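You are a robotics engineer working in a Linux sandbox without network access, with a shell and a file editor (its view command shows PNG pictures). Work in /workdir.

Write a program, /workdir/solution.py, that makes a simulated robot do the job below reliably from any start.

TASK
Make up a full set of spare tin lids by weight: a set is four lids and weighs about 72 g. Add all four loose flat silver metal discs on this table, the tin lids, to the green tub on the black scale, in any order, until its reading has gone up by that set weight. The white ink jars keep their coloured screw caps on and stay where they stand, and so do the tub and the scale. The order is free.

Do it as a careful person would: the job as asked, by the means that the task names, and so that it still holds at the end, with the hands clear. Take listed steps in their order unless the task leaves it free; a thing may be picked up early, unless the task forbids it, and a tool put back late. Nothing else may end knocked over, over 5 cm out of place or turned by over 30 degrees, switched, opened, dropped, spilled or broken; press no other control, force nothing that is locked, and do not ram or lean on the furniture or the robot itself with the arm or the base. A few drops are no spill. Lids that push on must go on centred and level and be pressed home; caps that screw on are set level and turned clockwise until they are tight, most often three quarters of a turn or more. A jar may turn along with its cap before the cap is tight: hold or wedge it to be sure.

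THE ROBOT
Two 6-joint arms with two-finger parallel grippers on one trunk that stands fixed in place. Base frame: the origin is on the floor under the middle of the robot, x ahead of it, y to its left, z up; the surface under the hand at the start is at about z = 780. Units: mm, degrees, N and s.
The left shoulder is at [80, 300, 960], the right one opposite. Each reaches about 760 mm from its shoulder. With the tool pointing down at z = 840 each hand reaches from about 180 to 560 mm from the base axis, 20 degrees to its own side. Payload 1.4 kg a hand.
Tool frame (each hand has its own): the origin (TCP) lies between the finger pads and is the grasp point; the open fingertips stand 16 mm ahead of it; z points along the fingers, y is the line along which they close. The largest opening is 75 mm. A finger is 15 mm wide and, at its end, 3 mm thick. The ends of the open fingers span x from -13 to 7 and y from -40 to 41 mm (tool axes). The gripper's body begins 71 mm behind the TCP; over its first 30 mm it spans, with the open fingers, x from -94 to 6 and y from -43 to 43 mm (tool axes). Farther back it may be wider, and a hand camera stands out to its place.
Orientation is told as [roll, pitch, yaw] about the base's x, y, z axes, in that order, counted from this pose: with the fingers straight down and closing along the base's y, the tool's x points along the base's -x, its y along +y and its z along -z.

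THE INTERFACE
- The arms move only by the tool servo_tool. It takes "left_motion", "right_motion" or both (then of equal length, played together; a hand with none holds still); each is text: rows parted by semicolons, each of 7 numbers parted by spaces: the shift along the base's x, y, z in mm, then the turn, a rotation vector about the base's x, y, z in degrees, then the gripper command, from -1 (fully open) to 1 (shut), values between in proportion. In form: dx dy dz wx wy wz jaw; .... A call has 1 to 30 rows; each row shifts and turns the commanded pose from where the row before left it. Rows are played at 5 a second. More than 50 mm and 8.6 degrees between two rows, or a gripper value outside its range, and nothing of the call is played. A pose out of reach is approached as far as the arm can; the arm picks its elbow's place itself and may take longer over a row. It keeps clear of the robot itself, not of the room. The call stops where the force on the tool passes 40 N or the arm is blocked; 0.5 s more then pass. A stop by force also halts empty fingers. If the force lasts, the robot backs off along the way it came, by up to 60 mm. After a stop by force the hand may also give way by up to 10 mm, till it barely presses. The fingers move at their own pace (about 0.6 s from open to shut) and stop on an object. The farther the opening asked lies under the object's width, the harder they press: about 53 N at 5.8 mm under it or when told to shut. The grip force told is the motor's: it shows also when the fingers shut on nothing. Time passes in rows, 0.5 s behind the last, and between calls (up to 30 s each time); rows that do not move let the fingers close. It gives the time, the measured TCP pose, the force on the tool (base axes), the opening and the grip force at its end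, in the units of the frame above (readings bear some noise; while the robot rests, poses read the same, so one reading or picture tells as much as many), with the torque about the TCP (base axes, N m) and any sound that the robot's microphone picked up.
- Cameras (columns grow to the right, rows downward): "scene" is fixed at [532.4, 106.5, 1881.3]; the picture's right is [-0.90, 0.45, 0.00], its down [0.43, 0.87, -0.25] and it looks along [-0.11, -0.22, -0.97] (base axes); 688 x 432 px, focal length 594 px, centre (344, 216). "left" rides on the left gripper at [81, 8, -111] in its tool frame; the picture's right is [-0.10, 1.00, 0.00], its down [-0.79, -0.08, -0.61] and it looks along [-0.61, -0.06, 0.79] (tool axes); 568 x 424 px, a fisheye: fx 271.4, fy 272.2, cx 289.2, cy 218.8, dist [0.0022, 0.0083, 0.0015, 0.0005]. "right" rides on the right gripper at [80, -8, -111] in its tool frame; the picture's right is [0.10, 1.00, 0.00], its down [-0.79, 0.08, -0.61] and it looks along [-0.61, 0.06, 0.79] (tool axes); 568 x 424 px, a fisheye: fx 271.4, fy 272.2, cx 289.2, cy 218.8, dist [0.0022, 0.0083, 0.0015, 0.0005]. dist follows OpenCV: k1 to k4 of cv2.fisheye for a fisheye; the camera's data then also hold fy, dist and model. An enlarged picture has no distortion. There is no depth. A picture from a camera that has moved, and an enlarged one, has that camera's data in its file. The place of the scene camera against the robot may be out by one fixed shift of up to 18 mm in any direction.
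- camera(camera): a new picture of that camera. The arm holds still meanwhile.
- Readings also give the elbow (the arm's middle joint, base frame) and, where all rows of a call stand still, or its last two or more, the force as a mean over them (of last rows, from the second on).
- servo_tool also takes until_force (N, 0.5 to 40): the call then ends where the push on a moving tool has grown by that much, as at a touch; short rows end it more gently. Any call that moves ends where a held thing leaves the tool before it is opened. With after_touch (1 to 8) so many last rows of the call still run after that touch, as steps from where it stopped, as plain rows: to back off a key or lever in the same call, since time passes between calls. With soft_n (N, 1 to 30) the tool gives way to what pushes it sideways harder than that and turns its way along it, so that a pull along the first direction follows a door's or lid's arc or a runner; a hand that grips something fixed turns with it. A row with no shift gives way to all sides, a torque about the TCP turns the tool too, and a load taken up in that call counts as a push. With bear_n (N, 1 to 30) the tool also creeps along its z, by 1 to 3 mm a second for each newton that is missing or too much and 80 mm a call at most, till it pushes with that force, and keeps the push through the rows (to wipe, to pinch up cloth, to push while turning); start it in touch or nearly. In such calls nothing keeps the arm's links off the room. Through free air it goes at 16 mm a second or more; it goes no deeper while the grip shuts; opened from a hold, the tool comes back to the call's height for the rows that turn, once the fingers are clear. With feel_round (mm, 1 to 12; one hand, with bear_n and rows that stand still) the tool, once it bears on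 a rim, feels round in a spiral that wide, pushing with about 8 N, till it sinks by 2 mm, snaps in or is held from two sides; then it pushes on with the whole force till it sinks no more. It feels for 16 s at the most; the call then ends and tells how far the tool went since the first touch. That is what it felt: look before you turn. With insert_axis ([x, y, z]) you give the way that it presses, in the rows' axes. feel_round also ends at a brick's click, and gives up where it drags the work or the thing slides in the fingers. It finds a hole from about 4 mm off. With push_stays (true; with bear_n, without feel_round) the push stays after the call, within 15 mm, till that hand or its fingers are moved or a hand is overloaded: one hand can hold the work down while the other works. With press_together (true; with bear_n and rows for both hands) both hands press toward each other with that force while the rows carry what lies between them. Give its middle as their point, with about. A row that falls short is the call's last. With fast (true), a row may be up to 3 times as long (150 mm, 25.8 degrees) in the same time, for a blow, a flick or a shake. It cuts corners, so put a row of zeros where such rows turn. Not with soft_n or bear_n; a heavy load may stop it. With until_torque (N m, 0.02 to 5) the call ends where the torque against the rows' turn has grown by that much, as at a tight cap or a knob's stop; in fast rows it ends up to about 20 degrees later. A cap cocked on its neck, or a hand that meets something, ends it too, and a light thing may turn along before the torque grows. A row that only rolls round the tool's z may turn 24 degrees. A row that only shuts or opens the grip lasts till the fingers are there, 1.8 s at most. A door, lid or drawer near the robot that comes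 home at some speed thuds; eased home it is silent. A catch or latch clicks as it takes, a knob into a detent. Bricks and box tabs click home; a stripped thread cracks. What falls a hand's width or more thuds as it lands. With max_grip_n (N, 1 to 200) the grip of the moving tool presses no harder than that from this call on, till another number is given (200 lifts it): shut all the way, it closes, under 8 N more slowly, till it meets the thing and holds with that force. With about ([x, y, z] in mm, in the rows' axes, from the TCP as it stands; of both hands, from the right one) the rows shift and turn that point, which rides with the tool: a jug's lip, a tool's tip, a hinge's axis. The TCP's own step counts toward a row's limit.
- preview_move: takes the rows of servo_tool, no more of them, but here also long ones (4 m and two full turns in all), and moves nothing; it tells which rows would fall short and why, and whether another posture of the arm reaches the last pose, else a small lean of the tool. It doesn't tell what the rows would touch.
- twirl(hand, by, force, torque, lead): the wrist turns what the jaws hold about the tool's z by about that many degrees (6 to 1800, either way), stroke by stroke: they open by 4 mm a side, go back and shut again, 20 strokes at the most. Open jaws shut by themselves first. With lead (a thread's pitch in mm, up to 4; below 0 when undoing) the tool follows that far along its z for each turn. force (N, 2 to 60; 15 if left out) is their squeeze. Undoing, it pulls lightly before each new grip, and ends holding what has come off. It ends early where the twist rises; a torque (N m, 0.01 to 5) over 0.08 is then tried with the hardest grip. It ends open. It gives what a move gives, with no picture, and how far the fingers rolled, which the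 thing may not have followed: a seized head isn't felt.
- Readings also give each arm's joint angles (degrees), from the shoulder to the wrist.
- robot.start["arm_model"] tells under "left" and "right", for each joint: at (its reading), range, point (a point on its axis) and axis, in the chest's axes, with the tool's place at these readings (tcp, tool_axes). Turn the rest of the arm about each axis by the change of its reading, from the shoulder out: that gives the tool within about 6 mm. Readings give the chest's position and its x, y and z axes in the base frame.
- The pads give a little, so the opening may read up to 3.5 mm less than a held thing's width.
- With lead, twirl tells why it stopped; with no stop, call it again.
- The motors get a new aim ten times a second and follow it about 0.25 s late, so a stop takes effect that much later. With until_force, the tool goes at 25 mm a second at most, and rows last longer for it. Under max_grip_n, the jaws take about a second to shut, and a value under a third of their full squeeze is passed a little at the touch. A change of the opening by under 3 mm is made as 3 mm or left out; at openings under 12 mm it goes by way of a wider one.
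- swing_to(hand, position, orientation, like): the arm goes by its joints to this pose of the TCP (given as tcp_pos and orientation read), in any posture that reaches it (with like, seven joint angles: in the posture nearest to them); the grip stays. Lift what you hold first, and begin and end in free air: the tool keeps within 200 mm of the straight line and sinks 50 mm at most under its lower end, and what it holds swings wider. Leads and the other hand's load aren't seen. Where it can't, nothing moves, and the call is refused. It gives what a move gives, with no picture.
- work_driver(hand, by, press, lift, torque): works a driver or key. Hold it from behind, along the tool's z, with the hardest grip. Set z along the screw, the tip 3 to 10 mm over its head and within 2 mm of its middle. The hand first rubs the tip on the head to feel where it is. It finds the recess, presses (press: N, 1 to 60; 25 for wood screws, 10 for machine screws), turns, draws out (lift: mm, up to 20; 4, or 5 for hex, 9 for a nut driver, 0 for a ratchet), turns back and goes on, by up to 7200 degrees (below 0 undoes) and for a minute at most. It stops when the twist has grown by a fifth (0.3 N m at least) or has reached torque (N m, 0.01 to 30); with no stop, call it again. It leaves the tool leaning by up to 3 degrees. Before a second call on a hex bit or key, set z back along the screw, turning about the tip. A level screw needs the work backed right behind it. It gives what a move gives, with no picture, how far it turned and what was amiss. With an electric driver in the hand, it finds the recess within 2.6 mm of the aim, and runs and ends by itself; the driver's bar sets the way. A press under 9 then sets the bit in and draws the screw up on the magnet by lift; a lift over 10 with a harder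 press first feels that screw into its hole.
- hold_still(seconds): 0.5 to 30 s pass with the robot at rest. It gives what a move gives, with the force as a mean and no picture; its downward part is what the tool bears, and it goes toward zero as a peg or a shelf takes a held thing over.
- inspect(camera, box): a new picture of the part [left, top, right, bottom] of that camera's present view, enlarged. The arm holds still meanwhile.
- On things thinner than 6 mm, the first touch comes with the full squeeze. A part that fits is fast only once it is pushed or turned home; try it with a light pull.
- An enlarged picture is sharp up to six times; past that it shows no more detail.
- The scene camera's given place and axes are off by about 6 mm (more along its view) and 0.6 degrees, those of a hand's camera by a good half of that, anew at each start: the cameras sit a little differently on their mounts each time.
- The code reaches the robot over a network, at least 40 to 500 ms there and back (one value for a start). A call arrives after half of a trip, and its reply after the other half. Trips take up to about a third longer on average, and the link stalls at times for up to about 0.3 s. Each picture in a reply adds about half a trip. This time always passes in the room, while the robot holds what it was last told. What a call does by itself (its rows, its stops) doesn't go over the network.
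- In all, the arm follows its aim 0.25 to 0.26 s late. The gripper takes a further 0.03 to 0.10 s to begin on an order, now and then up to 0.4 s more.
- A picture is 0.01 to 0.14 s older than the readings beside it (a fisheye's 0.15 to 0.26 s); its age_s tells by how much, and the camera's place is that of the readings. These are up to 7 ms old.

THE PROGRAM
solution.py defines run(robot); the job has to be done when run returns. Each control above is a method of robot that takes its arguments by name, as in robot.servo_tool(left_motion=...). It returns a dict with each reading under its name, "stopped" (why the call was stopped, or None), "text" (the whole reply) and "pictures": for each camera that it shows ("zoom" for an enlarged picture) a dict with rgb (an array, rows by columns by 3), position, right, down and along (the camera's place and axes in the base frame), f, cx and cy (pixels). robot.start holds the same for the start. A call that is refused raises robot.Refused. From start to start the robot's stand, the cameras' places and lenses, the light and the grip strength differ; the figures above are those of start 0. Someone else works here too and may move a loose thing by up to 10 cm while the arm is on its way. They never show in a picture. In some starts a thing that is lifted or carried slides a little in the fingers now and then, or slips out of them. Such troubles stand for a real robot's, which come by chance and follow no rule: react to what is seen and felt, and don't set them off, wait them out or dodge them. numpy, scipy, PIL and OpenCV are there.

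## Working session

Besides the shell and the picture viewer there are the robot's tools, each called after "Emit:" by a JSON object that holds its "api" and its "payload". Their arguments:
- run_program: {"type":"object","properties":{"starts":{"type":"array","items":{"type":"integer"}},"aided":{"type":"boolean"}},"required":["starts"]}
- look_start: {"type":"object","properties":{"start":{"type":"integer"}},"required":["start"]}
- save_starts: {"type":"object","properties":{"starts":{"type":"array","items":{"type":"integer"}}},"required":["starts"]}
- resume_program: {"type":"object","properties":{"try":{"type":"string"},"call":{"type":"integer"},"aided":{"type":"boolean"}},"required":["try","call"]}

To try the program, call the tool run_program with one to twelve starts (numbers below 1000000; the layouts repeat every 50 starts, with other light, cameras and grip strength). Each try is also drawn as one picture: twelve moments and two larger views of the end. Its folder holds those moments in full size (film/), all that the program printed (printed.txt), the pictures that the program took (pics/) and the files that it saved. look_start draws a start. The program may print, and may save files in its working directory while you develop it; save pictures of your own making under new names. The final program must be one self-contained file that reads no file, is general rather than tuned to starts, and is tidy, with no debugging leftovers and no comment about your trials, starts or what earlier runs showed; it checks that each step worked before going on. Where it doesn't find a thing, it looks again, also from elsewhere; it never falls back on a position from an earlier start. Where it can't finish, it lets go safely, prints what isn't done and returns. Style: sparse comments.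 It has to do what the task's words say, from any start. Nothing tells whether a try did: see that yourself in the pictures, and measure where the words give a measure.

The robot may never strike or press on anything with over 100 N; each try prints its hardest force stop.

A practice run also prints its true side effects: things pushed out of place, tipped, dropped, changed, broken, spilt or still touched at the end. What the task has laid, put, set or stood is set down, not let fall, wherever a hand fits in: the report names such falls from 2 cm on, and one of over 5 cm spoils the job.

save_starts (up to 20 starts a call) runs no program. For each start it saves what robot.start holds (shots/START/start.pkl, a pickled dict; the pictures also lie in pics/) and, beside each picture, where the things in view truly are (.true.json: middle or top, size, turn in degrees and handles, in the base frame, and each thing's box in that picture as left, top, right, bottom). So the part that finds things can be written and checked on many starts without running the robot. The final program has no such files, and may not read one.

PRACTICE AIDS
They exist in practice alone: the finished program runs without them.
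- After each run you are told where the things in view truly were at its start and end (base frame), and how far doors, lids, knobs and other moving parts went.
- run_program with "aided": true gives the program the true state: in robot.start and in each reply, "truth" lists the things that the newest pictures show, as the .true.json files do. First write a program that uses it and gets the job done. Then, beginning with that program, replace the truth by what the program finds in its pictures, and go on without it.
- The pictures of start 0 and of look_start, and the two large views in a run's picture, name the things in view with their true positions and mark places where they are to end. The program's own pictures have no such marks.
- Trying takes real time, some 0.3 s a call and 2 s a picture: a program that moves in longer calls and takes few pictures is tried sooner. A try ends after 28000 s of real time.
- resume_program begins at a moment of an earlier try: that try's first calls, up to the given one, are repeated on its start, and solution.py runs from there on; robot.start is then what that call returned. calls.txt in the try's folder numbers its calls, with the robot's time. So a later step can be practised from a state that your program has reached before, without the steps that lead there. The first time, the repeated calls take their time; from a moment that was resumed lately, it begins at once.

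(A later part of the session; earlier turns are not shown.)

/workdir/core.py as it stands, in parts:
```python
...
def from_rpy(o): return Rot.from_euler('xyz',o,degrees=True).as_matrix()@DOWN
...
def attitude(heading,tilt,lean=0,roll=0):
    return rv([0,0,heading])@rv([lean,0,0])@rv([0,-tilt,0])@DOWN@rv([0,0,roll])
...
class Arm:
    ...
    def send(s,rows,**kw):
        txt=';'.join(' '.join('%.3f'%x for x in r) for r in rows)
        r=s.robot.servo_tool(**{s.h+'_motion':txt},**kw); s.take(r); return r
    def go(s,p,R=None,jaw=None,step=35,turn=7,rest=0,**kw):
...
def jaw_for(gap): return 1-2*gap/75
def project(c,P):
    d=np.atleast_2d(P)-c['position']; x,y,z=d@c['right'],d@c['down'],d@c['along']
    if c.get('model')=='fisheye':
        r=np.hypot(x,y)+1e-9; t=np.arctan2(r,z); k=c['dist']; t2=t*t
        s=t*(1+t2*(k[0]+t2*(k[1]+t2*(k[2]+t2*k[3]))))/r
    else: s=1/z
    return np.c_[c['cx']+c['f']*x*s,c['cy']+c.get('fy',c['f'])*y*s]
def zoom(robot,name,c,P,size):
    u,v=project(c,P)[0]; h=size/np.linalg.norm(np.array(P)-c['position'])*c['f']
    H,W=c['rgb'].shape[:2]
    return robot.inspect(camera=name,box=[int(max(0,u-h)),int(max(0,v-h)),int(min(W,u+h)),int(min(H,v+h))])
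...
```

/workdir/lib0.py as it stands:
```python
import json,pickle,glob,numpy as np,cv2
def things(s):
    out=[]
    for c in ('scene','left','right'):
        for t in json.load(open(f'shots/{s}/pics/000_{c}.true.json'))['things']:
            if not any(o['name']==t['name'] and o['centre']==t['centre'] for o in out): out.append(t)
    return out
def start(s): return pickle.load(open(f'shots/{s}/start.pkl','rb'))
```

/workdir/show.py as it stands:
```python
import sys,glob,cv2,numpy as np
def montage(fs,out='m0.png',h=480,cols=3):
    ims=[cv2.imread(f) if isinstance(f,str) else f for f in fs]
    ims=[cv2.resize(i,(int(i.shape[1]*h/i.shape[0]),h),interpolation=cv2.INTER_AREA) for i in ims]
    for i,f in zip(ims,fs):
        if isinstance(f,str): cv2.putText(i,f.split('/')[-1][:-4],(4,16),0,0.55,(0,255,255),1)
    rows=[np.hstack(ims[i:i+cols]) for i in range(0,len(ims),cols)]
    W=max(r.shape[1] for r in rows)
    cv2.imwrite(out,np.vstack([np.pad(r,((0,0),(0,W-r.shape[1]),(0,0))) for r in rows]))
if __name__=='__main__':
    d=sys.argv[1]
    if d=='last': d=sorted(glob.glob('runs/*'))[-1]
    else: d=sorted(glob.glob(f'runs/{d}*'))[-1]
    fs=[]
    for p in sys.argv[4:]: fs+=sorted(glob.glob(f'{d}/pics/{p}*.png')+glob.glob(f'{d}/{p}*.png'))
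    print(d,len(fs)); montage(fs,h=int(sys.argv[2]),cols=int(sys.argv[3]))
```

View /workdir/m0.png

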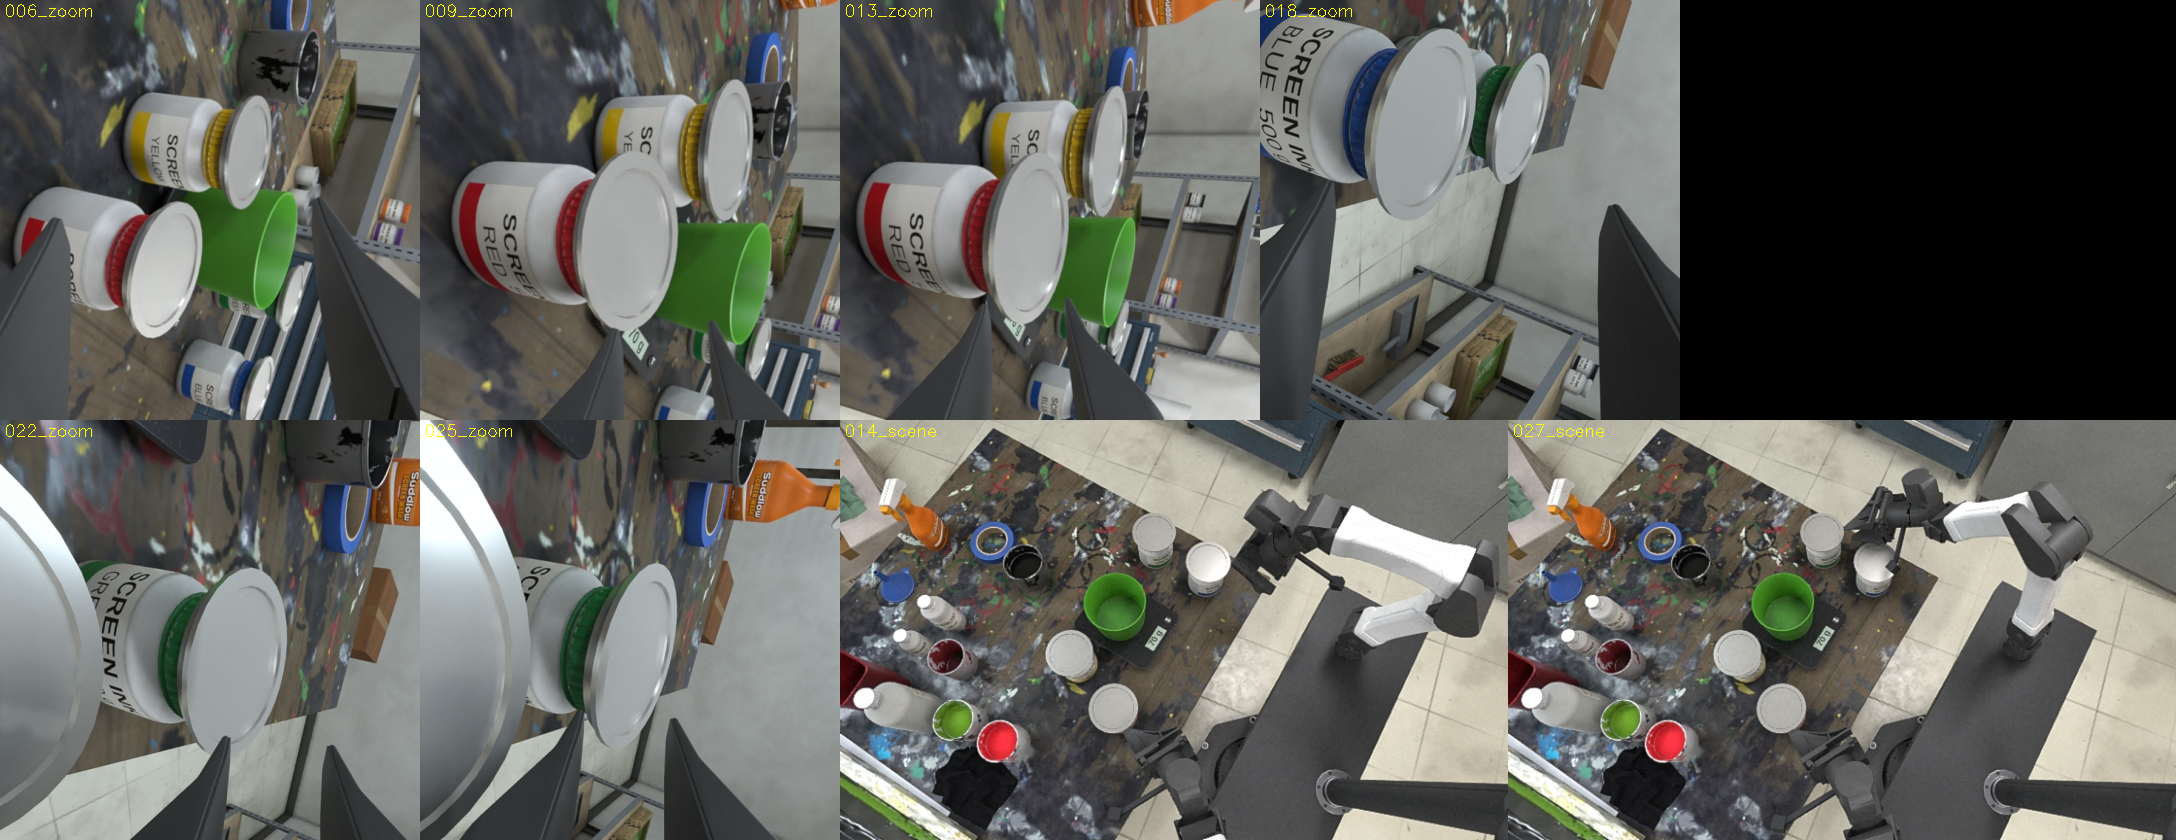

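```bash
cd /workdir; cat > t2.py <<'E'
from core import *
from lib0 import *
from show import montage
ims=[]
for h in('left','right'):
  for s in range(8):
    d=start(s); c=d['pictures'][h]; p=np.array(d[h+'_tcp_pos']); R=from_rpy(d[h+'_orientation'])
    if s<3: print(h,(c['position']-p)@R,np.round(c['along']@R*1000),np.round(c['right']@R*1000),c['f'],c['cx'],c['cy'])
    im=cv2.resize(np.clip((c['rgb'][:,:,::-1]/255.)**0.55*330,0,255).astype(np.uint8),None,fx=3,fy=3,interpolation=cv2.INTER_CUBIC)
    for y in (-37.5,37.5):
        for P in ([2,y,16],[-8,y,16],[3,y,0]):
            u=project(c,p+R@P)[0]*3
            cv2.circle(im,tuple(np.round(u).astype(int)),2,(0,0,255),-1)
    ims.append(im[480:750,570:1200])
montage(ims,h=200,cols=4)
E
python3 t2.py
```

```text
left [  80.3    8.2 -109.9] [-610.  -59.  791.] [-96. 995.   0.] 271.4 289.2 218.8
left [  79.7    7.7 -110. ] [-608.  -60.  791.] [-98. 995.  -0.] 271.4 289.2 218.8
left [  80.7    7.8 -110.1] [-609.  -60.  791.] [-98. 995.   0.] 271.4 289.2 218.8
right [  81.    -7.2 -110.5] [-608.   61.  791.] [ 99. 995.  -1.] 271.4 289.2 218.8
right [  80.5   -7.3 -110.2] [-608.   59.  792.] [ 96. 995.   0.] 271.4 289.2 218.8
right [  79.8   -8.2 -110.1] [-611.   60.  790.] [ 97. 995.  -0.] 271.4 289.2 218.8
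```

View /workdir/m0.png

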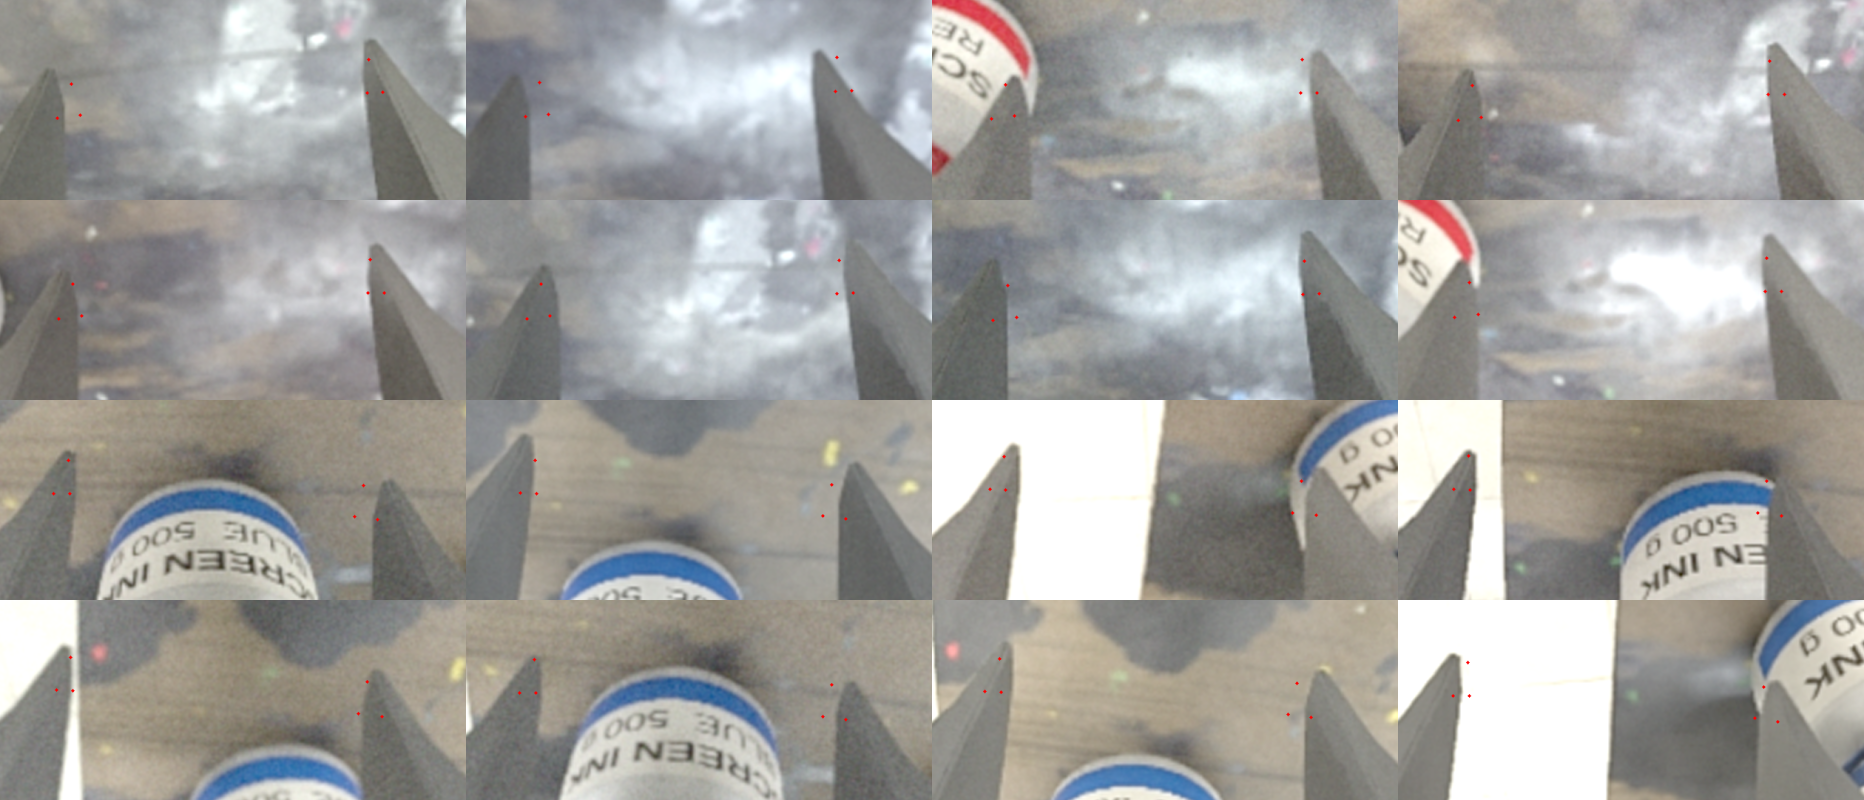

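```bash
cd /workdir; cat > exp.py <<'E'
import pickle
def run(robot):
    R=Arm(robot,'right'); L=Arm(robot,'left'); out=[]
    for a,s in ((R,-1),(L,1)):
        a.go([a.cp[0],a.cp[1],990],attitude(0,10))
        a.go([420,s*380,1100],attitude(s*12,75),rest=1)
        c=robot.camera(camera=a.h)['pictures'][a.h]
        for g in (75,36,0):
            a.send([[0]*6+[jaw_for(g)]]*3)
            z=zoom(robot,a.h,c,a.p+a.R@[0,0,0],60)['pictures']['zoom']
            out.append((a.h,a.gap,a.p,a.R,z))
    pickle.dump(out,open('fing.pkl','wb'))
E
cat core.py exp.py | sed 's/^        print(s.h,.go.*$/        pass/' > solution.py
```

```text
(no output)
```

Emit:
{"api": "run_program", "payload": {"starts": [0,2,3,4,5,6]}}

```text
start 0: the program ran to its end; ended at 20 s after 18 calls; force stops 0; side effects: none; picture: runs/009_start0/film.png
truly, at the start (base frame, mm): tin lid middle [490.0, 100.0, 892.0], turned -90.0 degrees; green tub middle [618.0, -100.0, 853.0], turned -90.0 degrees; tin lid middle [490.0, -300.0, 892.0], turned -90.0 degrees; tin lid middle [640.0, 50.0, 892.0], turned -90.0 degrees; tin lid middle [640.0, -300.0, 892.0], turned -90.0 degrees; lid middle [490.0, -300.0, 878.0], turned -90.0 degrees; blue ink jar middle [490.0, -300.0, 831.0], turned -90.0 degrees; ink scale tare button middle [514.0, -155.0, 799.0], slid to -0.0 (shut 0.0, open 2.0); lid middle [490.0, 100.0, 878.0], turned -90.0 degrees; red ink jar middle [490.0, 100.0, 831.0], turned -90.0 degrees; lid middle [640.0, -300.0, 878.0], turned -90.0 degrees; green ink jar middle [640.0, -300.0, 831.0], turned -90.0 degrees; red ink pot middle [665.0, 285.0, 828.0], turned -10.0 degrees; ink scale middle [600.0, -100.0, 789.0], turned -90.0 degrees; black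 rag middle [684.0, 400.0, 789.0], its own corners [[615.0, 348.0, 780.0], [750.0, 342.0, 780.0], [756.0, 466.0, 780.0], [602.0, 464.0, 784.0]], 74% lying open; lid middle [640.0, 50.0, 878.0], turned -90.0 degrees
truly, at the end (base frame, mm): tin lid middle [490.0, 100.0, 892.0], turned -90.0 degrees; green tub middle [618.0, -100.0, 853.0], turned -90.0 degrees; tin lid middle [490.0, -300.0, 892.0], turned -90.0 degrees; tin lid middle [640.0, 50.0, 892.0], turned -90.0 degrees; tin lid middle [640.0, -300.0, 892.0], turned -90.0 degrees; lid middle [490.0, -300.0, 878.0], turned -90.0 degrees; blue ink jar middle [490.0, -300.0, 831.0], turned -90.0 degrees; lid middle [640.0, -300.0, 878.0], turned -90.0 degrees; green ink jar middle [640.0, -300.0, 831.0], turned -90.0 degrees; ink scale tare button middle [514.0, -155.0, 799.0], slid to -0.0 (shut 0.0, open 2.0); red ink pot middle [665.0, 285.0, 828.0], turned -10.0 degrees; black rag middle [684.0, 400.0, 789.0], its own corners [[615.0, 348.0, 780.0], [750.0, 342.0, 780.0], [756.0, 466.0, 780.0], [602.0, 464.0, 784.0]], 74% lying open; ink scale middle [600.0, -100.0, 789.0], turned -90.0 degrees
truly, parts that move: ink scale tare button slides from 0 (shut) to 2 (open) mm: -0 at the start, -0 to -0 on the way, -0 at the end

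start 2: the program ran to its end; ended at 18 s after 18 calls; force stops 0; side effects: none; picture: runs/009_start2/film.png
truly, at the start (base frame, mm): tin lid middle [440.0, 200.0, 892.0], turned -90.0 degrees; green tub middle [568.0, 0.0, 853.0], turned -90.0 degrees; tin lid middle [440.0, -200.0, 892.0], turned -90.0 degrees; tin lid middle [590.0, 150.0, 892.0], turned -90.0 degrees; tin lid middle [590.0, -200.0, 892.0], turned -90.0 degrees; lid middle [440.0, 200.0, 878.0], turned -90.0 degrees; lid middle [440.0, -200.0, 878.0], turned -90.0 degrees; red ink jar middle [440.0, 200.0, 831.0], turned -90.0 degrees; blue ink jar middle [440.0, -200.0, 831.0], turned -90.0 degrees; lid middle [590.0, -200.0, 878.0], turned -90.0 degrees; green ink jar middle [590.0, -200.0, 831.0], turned -90.0 degrees; red ink pot middle [615.0, 385.0, 828.0], turned -10.0 degrees; lid middle [590.0, 150.0, 878.0], turned -90.0 degrees; yellow ink jar middle [590.0, 150.0, 831.0], turned -90.0 degrees; ink scale tare button middle [464.0, -55.0, 799.0], slid to -0.0 (shut 0.0, open 2.0); black rag middle [634.0, 500.0, 789.0], its own corners [[565.0, 448.0, 780.0], [700.0, 442.0, 780.0], [706.0, 566.0, 780.0], [552.0, 564.0, 784.0]], 74% lying open
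truly, at the end (base frame, mm): tin lid middle [440.0, 200.0, 892.0], turned -90.0 degrees; green tub middle [568.0, 0.0, 853.0], turned -90.0 degrees; tin lid middle [440.0, -200.0, 892.0], turned -90.0 degrees; tin lid middle [590.0, 150.0, 892.0], turned -90.0 degrees; tin lid middle [590.0, -200.0, 892.0], turned -90.0 degrees; lid middle [590.0, -200.0, 878.0], turned -90.0 degrees; red ink jar middle [440.0, 200.0, 831.0], turned -90.0 degrees; red ink pot middle [615.0, 385.0, 828.0], turned -10.0 degrees; lid middle [590.0, 150.0, 878.0], turned -90.0 degrees; green ink jar middle [590.0, -200.0, 831.0], turned -90.0 degrees; black rag middle [634.0, 500.0, 789.0], its own corners [[565.0, 448.0, 780.0], [700.0, 442.0, 780.0], [706.0, 566.0, 780.0], [552.0, 564.0, 784.0]], 74% lying open; yellow ink jar middle [590.0, 150.0, 831.0], turned -90.0 degrees; green ink pot middle [725.0, 400.0, 828.0], turned -50.0 degrees; lid middle [827.0, 434.0, 1008.0], turned 4.0 degrees; ink scale tare button middle [464.0, -55.0, 799.0], slid to -0.0 (shut 0.0, open 2.0)
truly, parts that move: ink scale tare button slides from 0 (shut) to 2 (open) mm: -0 at the start, -0 to -0 on the way, -0 at the end

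start 3: the program ran to its end; ended at 20 s after 18 calls; force stops 0; side effects: none; picture: runs/009_start3/film.png
truly, at the start (base frame, mm): tin lid middle [490.0, 150.0, 892.0], turned -90.0 degrees; green tub middle [618.0, -50.0, 853.0], turned -90.0 degrees; tin lid middle [490.0, -250.0, 892.0], turned -90.0 degrees; tin lid middle [640.0, 100.0, 892.0], turned -90.0 degrees; tin lid middle [640.0, -250.0, 892.0], turned -90.0 degrees; lid middle [490.0, -250.0, 878.0], turned -90.0 degrees; blue ink jar middle [490.0, -250.0, 831.0], turned -90.0 degrees; lid middle [490.0, 150.0, 878.0], turned -90.0 degrees; red ink jar middle [490.0, 150.0, 831.0], turned -90.0 degrees; ink scale tare button middle [514.0, -105.0, 799.0], slid to -0.0 (shut 0.0, open 2.0); lid middle [640.0, -250.0, 878.0], turned -90.0 degrees; green ink jar middle [640.0, -250.0, 831.0], turned -90.0 degrees; red ink pot middle [665.0, 335.0, 828.0], turned -10.0 degrees; lid middle [640.0, 100.0, 878.0], turned -90.0 degrees; yellow ink jar middle [640.0, 100.0, 831.0], turned -90.0 degrees; black rag middle [684.0, 450.0, 789.0], its own corners [[615.0, 398.0, 780.0], [750.0, 392.0, 780.0], [756.0, 516.0, 780.0], [602.0, 514.0, 784.0]], 74% lying open
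truly, at the end (base frame, mm): tin lid middle [490.0, 150.0, 892.0], turned -90.0 degrees; green tub middle [618.0, -50.0, 853.0], turned -90.0 degrees; tin lid middle [490.0, -250.0, 892.0], turned -90.0 degrees; tin lid middle [640.0, 100.0, 892.0], turned -90.0 degrees; tin lid middle [640.0, -250.0, 892.0], turned -90.0 degrees; blue ink jar middle [490.0, -250.0, 831.0], turned -90.0 degrees; lid middle [640.0, -250.0, 878.0], turned -90.0 degrees; red ink jar middle [490.0, 150.0, 831.0], turned -90.0 degrees; red ink pot middle [665.0, 335.0, 828.0], turned -10.0 degrees; green ink jar middle [640.0, -250.0, 831.0], turned -90.0 degrees; black rag middle [684.0, 450.0, 789.0], its own corners [[615.0, 398.0, 780.0], [750.0, 392.0, 780.0], [756.0, 516.0, 780.0], [602.0, 514.0, 784.0]], 74% lying open; lid middle [640.0, 100.0, 878.0], turned -90.0 degrees; ink scale tare button middle [514.0, -105.0, 799.0], slid to -0.0 (shut 0.0, open 2.0)
truly, parts that move: ink scale tare button slides from 0 (shut) to 2 (open) mm: -0 at the start, -0 to -0 on the way, -0 at the end

start 4: the program ran to its end; ended at 22 s after 18 calls; force stops 0; side effects: none; picture: runs/009_start4/film.png
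truly, at the start (base frame, mm): tin lid middle [440.0, 150.0, 892.0], turned -90.0 degrees; green tub middle [568.0, -50.0, 853.0], turned -90.0 degrees; tin lid middle [440.0, -250.0, 892.0], turned -90.0 degrees; tin lid middle [590.0, 100.0, 892.0], turned -90.0 degrees; tin lid middle [590.0, -250.0, 892.0], turned -90.0 degrees; lid middle [440.0, -250.0, 878.0], turned -90.0 degrees; blue ink jar middle [440.0, -250.0, 831.0], turned -90.0 degrees; lid middle [440.0, 150.0, 878.0], turned -90.0 degrees; red ink jar middle [440.0, 150.0, 831.0], turned -90.0 degrees; red ink pot middle [615.0, 335.0, 828.0], turned -10.0 degrees; ink scale tare button middle [464.0, -105.0, 799.0], slid to -0.0 (shut 0.0, open 2.0); lid middle [590.0, 100.0, 878.0], turned -90.0 degrees; yellow ink jar middle [590.0, 100.0, 831.0], turned -90.0 degrees; lid middle [590.0, -250.0, 878.0], turned -90.0 degrees; black rag middle [634.0, 450.0, 789.0], its own corners [[565.0, 398.0, 780.0], [700.0, 392.0, 780.0], [706.0, 516.0, 780.0], [552.0, 514.0, 784.0]], 74% lying open; green ink jar middle [590.0, -250.0, 831.0], turned -90.0 degrees
truly, at the end (base frame, mm): tin lid middle [440.0, 150.0, 892.0], turned -90.0 degrees; green tub middle [568.0, -50.0, 853.0], turned -90.0 degrees; tin lid middle [440.0, -250.0, 892.0], turned -90.0 degrees; tin lid middle [590.0, 100.0, 892.0], turned -90.0 degrees; tin lid middle [590.0, -250.0, 892.0], turned -90.0 degrees; lid middle [590.0, -250.0, 878.0], turned -90.0 degrees; blue ink jar middle [440.0, -250.0, 831.0], turned -90.0 degrees; red ink pot middle [615.0, 335.0, 828.0], turned -10.0 degrees; green ink jar middle [590.0, -250.0, 831.0], turned -90.0 degrees; red ink jar middle [440.0, 150.0, 831.0], turned -90.0 degrees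; black rag middle [634.0, 450.0, 789.0], its own corners [[565.0, 398.0, 780.0], [700.0, 392.0, 780.0], [706.0, 516.0, 780.0], [552.0, 514.0, 784.0]], 74% lying open; lid middle [590.0, 100.0, 878.0], turned -90.0 degrees; ink scale tare button middle [464.0, -105.0, 799.0], slid to -0.0 (shut 0.0, open 2.0); green ink pot middle [725.0, 350.0, 828.0], turned -50.0 degrees; lid middle [827.0, 384.0, 1008.0], turned 4.0 degrees; yellow ink jar middle [590.0, 100.0, 831.0], turned -90.0 degrees
truly, parts that move: ink scale tare button slides from 0 (shut) to 2 (open) mm: -0 at the start, -0 to -0 on the way, -0 at the end

start 5: the program ran to its end; ended at 21 s after 18 calls; force stops 0; side effects: none; picture: runs/009_start5/film.png
truly, at the start (base frame, mm): tin lid middle [490.0, 100.0, 892.0], turned -90.0 degrees; green tub middle [618.0, -100.0, 853.0], turned -90.0 degrees; tin lid middle [490.0, -300.0, 892.0], turned -90.0 degrees; tin lid middle [640.0, 50.0, 892.0], turned -90.0 degrees; tin lid middle [640.0, -300.0, 892.0], turned -90.0 degrees; lid middle [490.0, -300.0, 878.0], turned -90.0 degrees; blue ink jar middle [490.0, -300.0, 831.0], turned -90.0 degrees; ink scale tare button middle [514.0, -155.0, 799.0], slid to -0.0 (shut 0.0, open 2.0); lid middle [490.0, 100.0, 878.0], turned -90.0 degrees; red ink jar middle [490.0, 100.0, 831.0], turned -90.0 degrees; lid middle [640.0, -300.0, 878.0], turned -90.0 degrees; green ink jar middle [640.0, -300.0, 831.0], turned -90.0 degrees; red ink pot middle [665.0, 285.0, 828.0], turned -10.0 degrees; ink scale middle [600.0, -100.0, 789.0], turned -90.0 degrees; black rag middle [684.0, 400.0, 789.0], its own corners [[615.0, 348.0, 780.0], [750.0, 342.0, 780.0], [756.0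, 466.0, 780.0], [602.0, 464.0, 784.0]], 74% lying open; lid middle [640.0, 50.0, 878.0], turned -90.0 degrees
truly, at the end (base frame, mm): tin lid middle [490.0, 100.0, 892.0], turned -90.0 degrees; green tub middle [618.0, -100.0, 853.0], turned -90.0 degrees; tin lid middle [490.0, -300.0, 892.0], turned -90.0 degrees; tin lid middle [640.0, 50.0, 892.0], turned -90.0 degrees; tin lid middle [640.0, -300.0, 892.0], turned -90.0 degrees; blue ink jar middle [490.0, -300.0, 831.0], turned -90.0 degrees; lid middle [640.0, -300.0, 878.0], turned -90.0 degrees; green ink jar middle [640.0, -300.0, 831.0], turned -90.0 degrees; red ink pot middle [665.0, 285.0, 828.0], turned -10.0 degrees; ink scale tare button middle [514.0, -155.0, 799.0], slid to -0.0 (shut 0.0, open 2.0); red ink jar middle [490.0, 100.0, 831.0], turned -90.0 degrees; black rag middle [684.0, 400.0, 789.0], its own corners [[615.0, 348.0, 780.0], [750.0, 342.0, 780.0], [756.0, 466.0, 780.0], [602.0, 464.0, 784.0]], 74% lying open; lid middle [640.0, 50.0, 878.0], turned -90.0 degrees
truly, parts that move: ink scale tare button slides from 0 (shut) to 2 (open) mm: -0 at the start, -0 to -0 on the way, -0 at the end

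start 6: the program ran to its end; ended at 18 s after 18 calls; force stops 0; side effects: none; picture: runs/009_start6/film.png
truly, at the start (base frame, mm): tin lid middle [440.0, 100.0, 892.0], turned -90.0 degrees; green tub middle [568.0, -100.0, 853.0], turned -90.0 degrees; tin lid middle [440.0, -300.0, 892.0], turned -90.0 degrees; tin lid middle [590.0, 50.0, 892.0], turned -90.0 degrees; tin lid middle [590.0, -300.0, 892.0], turned -90.0 degrees; lid middle [440.0, -300.0, 878.0], turned -90.0 degrees; blue ink jar middle [440.0, -300.0, 831.0], turned -90.0 degrees; lid middle [440.0, 100.0, 878.0], turned -90.0 degrees; red ink jar middle [440.0, 100.0, 831.0], turned -90.0 degrees; red ink pot middle [615.0, 285.0, 828.0], turned -10.0 degrees; ink scale tare button middle [464.0, -155.0, 799.0], slid to -0.0 (shut 0.0, open 2.0); black rag middle [634.0, 400.0, 789.0], its own corners [[565.0, 348.0, 780.0], [700.0, 342.0, 780.0], [706.0, 466.0, 780.0], [552.0, 464.0, 784.0]], 74% lying open; lid middle [590.0, -300.0, 878.0], turned -90.0 degrees; green ink jar middle [590.0, -300.0, 831.0], turned -90.0 degrees; lid middle [590.0, 50.0, 878.0], turned -90.0 degrees; yellow ink jar middle [590.0, 50.0, 831.0], turned -90.0 degrees
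truly, at the end (base frame, mm): tin lid middle [440.0, 100.0, 892.0], turned -90.0 degrees; green tub middle [568.0, -100.0, 853.0], turned -90.0 degrees; tin lid middle [440.0, -300.0, 892.0], turned -90.0 degrees; tin lid middle [590.0, 50.0, 892.0], turned -90.0 degrees; tin lid middle [590.0, -300.0, 892.0], turned -90.0 degrees; lid middle [590.0, -300.0, 878.0], turned -90.0 degrees; blue ink jar middle [440.0, -300.0, 831.0], turned -90.0 degrees; green ink jar middle [590.0, -300.0, 831.0], turned -90.0 degrees; ink scale tare button middle [464.0, -155.0, 799.0], slid to -0.0 (shut 0.0, open 2.0); red ink pot middle [615.0, 285.0, 828.0], turned -10.0 degrees; black rag middle [634.0, 400.0, 789.0], its own corners [[565.0, 348.0, 780.0], [700.0, 342.0, 780.0], [706.0, 466.0, 780.0], [552.0, 464.0, 784.0]], 74% lying open; ink scale middle [550.0, -100.0, 789.0], turned -90.0 degrees; lid middle [827.0, 334.0, 1008.0], turned 4.0 degrees; green ink pot middle [725.0, 300.0, 828.0], turned -50.0 degrees; lid middle [590.0, 50.0, 878.0], turned -90.0 degrees
truly, parts that move: ink scale tare button slides from 0 (shut) to 2 (open) mm: -0 at the start, -0 to -0 on the way, -0 at the end
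```

```bash
cd /workdir; ls runs; ls runs/009_start0; python3 show.py last 500 3 '0??_zoom'
```

```text
003_start0
005_start1
006_start1
007_start1
008_start1
009_start0
009_start2
009_start3
009_start4
009_start5
009_start6
calls.txt
film
film.png
fing.pkl
pics
printed.txt
solution.py
runs/009_start6 6
```

View /workdir/m0.png

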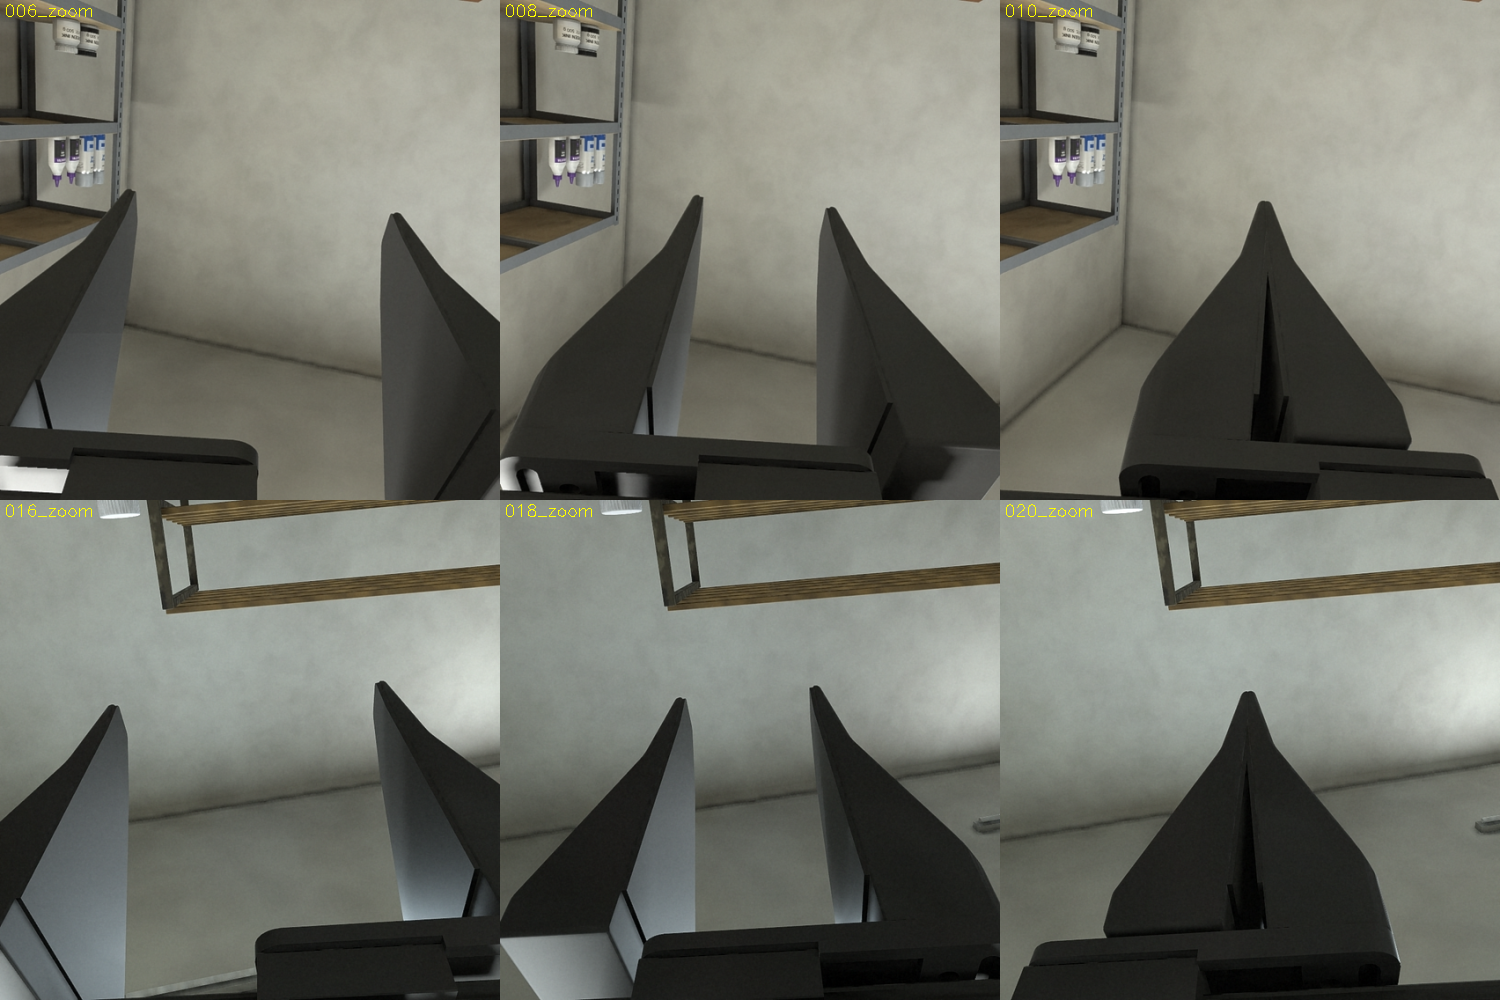

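```bash
cd /workdir; cat > t3.py <<'E'
from core import *
import pickle,glob
from scipy.ndimage import map_coordinates
np.set_printoptions(precision=2)
def rays(c,uv):
    uv=np.atleast_2d(uv)
    d=c['along']+np.outer((uv[:,0]-c['cx'])/c['f'],c['right'])+np.outer((uv[:,1]-c['cy'])/c['f'],c['down'])
    return d/np.linalg.norm(d,axis=1)[:,None]
def toolcam(z,p,R):
    return dict(z,position=(z['position']-p)@R,right=z['right']@R,down=z['down']@R,along=z['along']@R)
def apex(c,y):
    g=cv2.GaussianBlur(c['rgb'].astype(np.float32).mean(2),(0,0),0.8)
    u,v=project(c,[3,y,16])[0].astype(int)
    w=g[v-45:v+45,u-45:u+45]
    bg=np.median(w[:15]); 
    m=(w<0.55*bg).astype(np.uint8)
    n,l,st,_=cv2.connectedComponentsWithStats(m)
    k=1+np.argmax(st[1:,4]); ys,xs=np.nonzero(l==k)
    t=ys.min()
    return np.array([xs[ys<t+3].mean()+u-45,t-0.5+v-45])
res=[];D=[]
for f in sorted(glob.glob('runs/009*/fing.pkl')):
    d=pickle.load(open(f,'rb'))
    for h in('left','right'):
        obs=[]
        for hh,gap,p,R,z in d:
            if hh==h and gap>20:
                c=toolcam(z,p,R)
                for s in(-1,1): obs.append((c,s,gap,apex(c,s*gap/2)))
        def r(x): return np.concatenate([project(c,x[:3]+[0,s*(gap/2+x[3]),0])[0]-uv for c,s,gap,uv in obs])
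        o=least_squares(r,[3,0,16,1],loss='soft_l1')
        print(f[9:15],h,o.x,np.abs(o.fun).max().round(1),[round(b[2],1) for b in obs[::2]],c['position'])
        if np.abs(o.fun).max()<3: res.append(o.x); D.append((h,obs,o.x))
print(np.mean(res,0),np.std(res,0))
pickle.dump(D,open('fingD.pkl','wb'))
# side profile
import json
d='runs/005_start1/pics/'
c={k:(np.array(v) if isinstance(v,list) else v) for k,v in json.load(open(d+'020_zoom.json')).items()}
im=cv2.imread(d+'020_zoom.png'); im=np.clip((im/255.)**0.5*300,0,255).astype(np.uint8)
p=np.array([377,-132,998.7]); R=attitude(0,30)
X,Z=np.meshgrid(np.arange(-130,130,0.4),np.arange(-240,40,0.4))
uv=project(c,p+np.c_[X.ravel(),np.full(X.size,40),Z.ravel()]@R.T).astype(np.float32)
a=cv2.remap(im,uv[:,0].reshape(X.shape),uv[:,1].reshape(X.shape),cv2.INTER_LINEAR)
c={k:(np.array(v) if isinstance(v,list) else v) for k,v in json.load(open(d+'025_zoom.json')).items()}
im=cv2.imread(d+'025_zoom.png'); im=np.clip((im/255.)**0.5*300,0,255).astype(np.uint8)
R=attitude(0,30,0,-90)
uv=project(c,p+np.c_[np.full(X.size,4),X.ravel(),Z.ravel()]@R.T).astype(np.float32)
b=cv2.remap(im,uv[:,0].reshape(X.shape),uv[:,1].reshape(X.shape),cv2.INTER_LINEAR)
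for i in(a,b):
    for k in range(0,700,50): i[k,:]=i[k,:]*0.6+np.array([0,0,100]); i[:,(k+25)%650]=i[:,(k+25)%650]*0.6+np.array([0,0,100])
cv2.imwrite('m0.png',np.hstack([a,b]))
E
python3 t3.py
```

```text
start0 left [10.89 -2.26 10.88  1.47] 0.9 [74.9, 36.1] [  80.9     7.71 -110.42]
start0 right [12.92  1.45  2.38  0.29] 3.5 [74.9, 36.1] [  81.25   -7.6  -111.05]
start2 left [ 2.79  3.36 19.31  1.67] 0.3 [75.1, 35.9] [  81.46    7.88 -110.68]
start2 right [22.53 -0.55 -9.89 -3.92] 15.3 [75.1, 35.9] [  81.07   -7.82 -110.26]
start3 left [ 6.99  0.7  17.19  1.47] 0.5 [74.9, 36.1] [  81.89    7.62 -110.74]
start3 right [ 6.24  1.9  14.94  1.62] 0.9 [74.9, 36.1] [  81.37   -8.02 -109.67]
start4 left [ 7.76 -0.13 14.5   1.59] 0.3 [75.0, 36.0] [  81.36    7.8  -110.8 ]
start4 right [ 6.14  0.05 16.51  1.74] 1.2 [75.0, 36.0] [  80.68   -7.88 -110.23]
start5 left [ 7.14  3.18 18.54  1.61] 1.1 [74.9, 35.9] [  81.7     7.61 -110.17]
start5 right [ 6.44  2.73 11.66  1.59] 0.9 [74.9, 35.9] [  81.49   -6.88 -110.71]
start6 left [10.86 -0.68 15.82  1.67] 0.9 [75.0, 36.0] [  81.76    7.7  -110.45]
start6 right [ 8.47  3.08 15.02  1.69] 0.6 [75.0, 36.0] [  81.11   -7.44 -110.19]
[ 7.37  1.19 15.44  1.61] [2.25 1.84 2.56 0.08]
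```

View /workdir/m0.png

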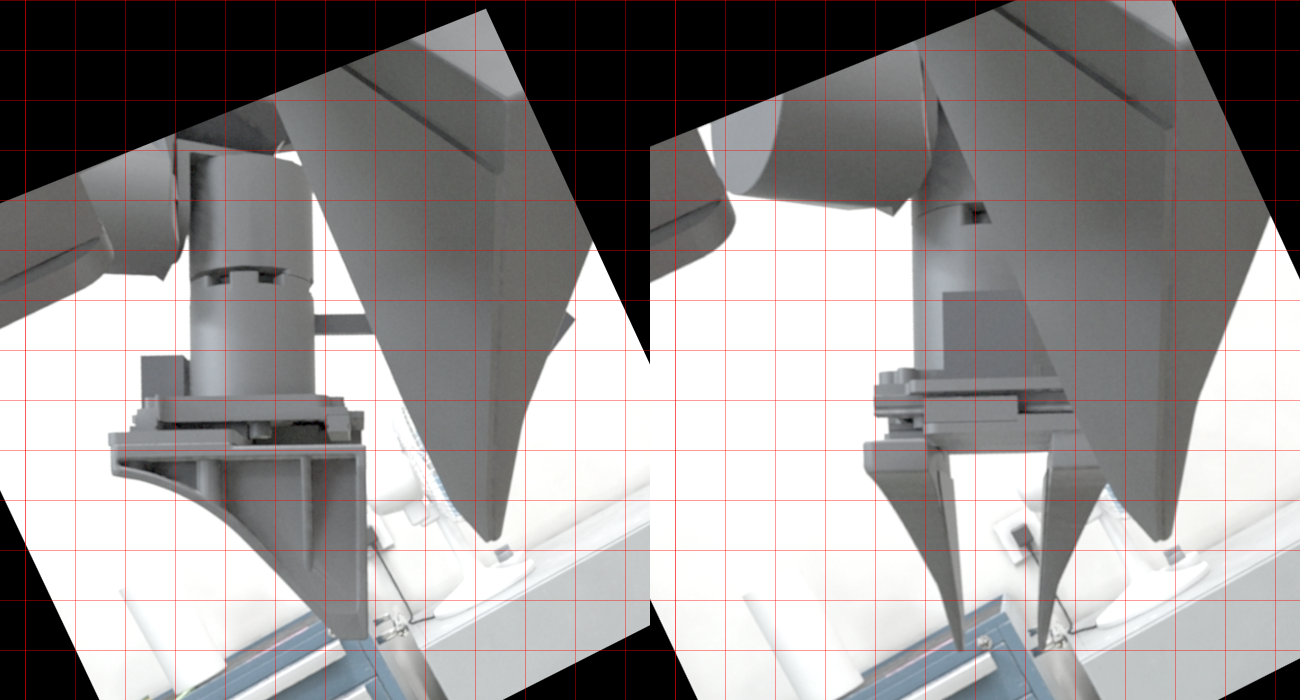

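```bash
cd /workdir; cat > t4.py <<'E'
from core import *
import pickle
from scipy.ndimage import map_coordinates
np.set_printoptions(precision=2)
D=pickle.load(open('fingD.pkl','rb'))
out={}
def edge(c,P0,P1):
    t=np.linspace(0,1,200); P=P0+np.outer(t,P1-P0); uv=project(c,P)
    g=cv2.GaussianBlur(c['rgb'].astype(np.float32).mean(2),(0,0),0.8)
    v=map_coordinates(g,[uv[:,1],uv[:,0]],order=1); d=np.gradient(v); k=np.argmax(d[5:-5])+5
    return P[k]
for h,obs,x in D:
    off=x[:3]-[6.5,0,15.7]
    for c,s,gap,uv in obs:
        c=dict(c,position=c['position']-off)
        for z in (14,11,6,1,-4,-9,-14,-19,-24):
            e=edge(c,np.array([6.5,s*(gap/2+1),z]),np.array([6.5,s*(gap/2+7+(16-z)*.3),z]))
            out.setdefault(('o',z,round(gap/10)),[]).append(abs(e[1])-gap/2)
        if gap>50:
          for z in (13,8,3,-2,-7,-12):
            xx=-4-(16-z)*0.85
            e=edge(c,np.array([xx,s*(gap/2+3),z]),np.array([xx,s*(gap/2-4),z]))
            out.setdefault(('i',z,round(gap/10)),[]).append(abs(e[1])-gap/2)
for k,v in sorted(out.items()): print(k,np.median(v).round(2),np.percentile(v,[15,85]))
E
python3 t4.py
```

```text
('i', -12, 7) 0.33 [0.08 1.01]
('i', -12, 8) 0.29 [-0.03  0.57]
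('i', -7, 7) -0.1 [-1.45  0.17]
('i', -7, 8) 0.01 [-0.28  0.38]
('i', -2, 7) -0.39 [-2.36  0.77]
('i', -2, 8) -0.18 [-0.41  0.18]
('i', 3, 7) -0.5 [-1.38 -0.35]
('i', 3, 8) -0.27 [-0.5  -0.05]
('i', 8, 7) -0.48 [-0.55 -0.19]
('i', 8, 8) -0.27 [-0.43 -0.13]
('i', 13, 7) -0.36 [-0.55  0.01]
('i', 13, 8) -0.15 [-0.36 -0.  ]
('o', -24, 4) 12.89 [12.4  13.06]
('o', -24, 7) 12.62 [12.22 12.97]
('o', -24, 8) 12.8 [12.37 13.03]
('o', -19, 4) 10.66 [10.36 10.95]
('o', -19, 7) 10.54 [10.23 10.89]
('o', -19, 8) 10.62 [10.43 10.95]
('o', -14, 4) 8.61 [8.22 8.76]
('o', -14, 7) 8.42 [8.11 8.61]
('o', -14, 8) 8.54 [8.16 8.76]
('o', -9, 4) 7.07 [6.82 7.24]
('o', -9, 7) 6.9 [6.59 7.13]
('o', -9, 8) 7.07 [6.68 7.19]
('o', -4, 4) 6.25 [5.94 6.38]
('o', -4, 7) 5.91 [5.78 6.29]
('o', -4, 8) 6.16 [5.85 6.41]
('o', 1, 4) 5.3 [5.1  5.54]
('o', 1, 7) 5.09 [4.87 5.26]
('o', 1, 8) 5.19 [4.94 5.33]
('o', 6, 4) 4.41 [4.21 4.67]
('o', 6, 7) 4.21 [4.   4.59]
('o', 6, 8) 4.48 [4.11 4.69]
('o', 11, 4) 3.49 [3.22 3.66]
('o', 11, 7) 3.2 [3.11 3.71]
('o', 11, 8) 3.56 [3.19 3.85]
('o', 14, 4) 3.01 [2.79 3.26]
('o', 14, 7) 2.66 [2.57 3.13]
('o', 14, 8) 3.07 [2.62 3.32]
```

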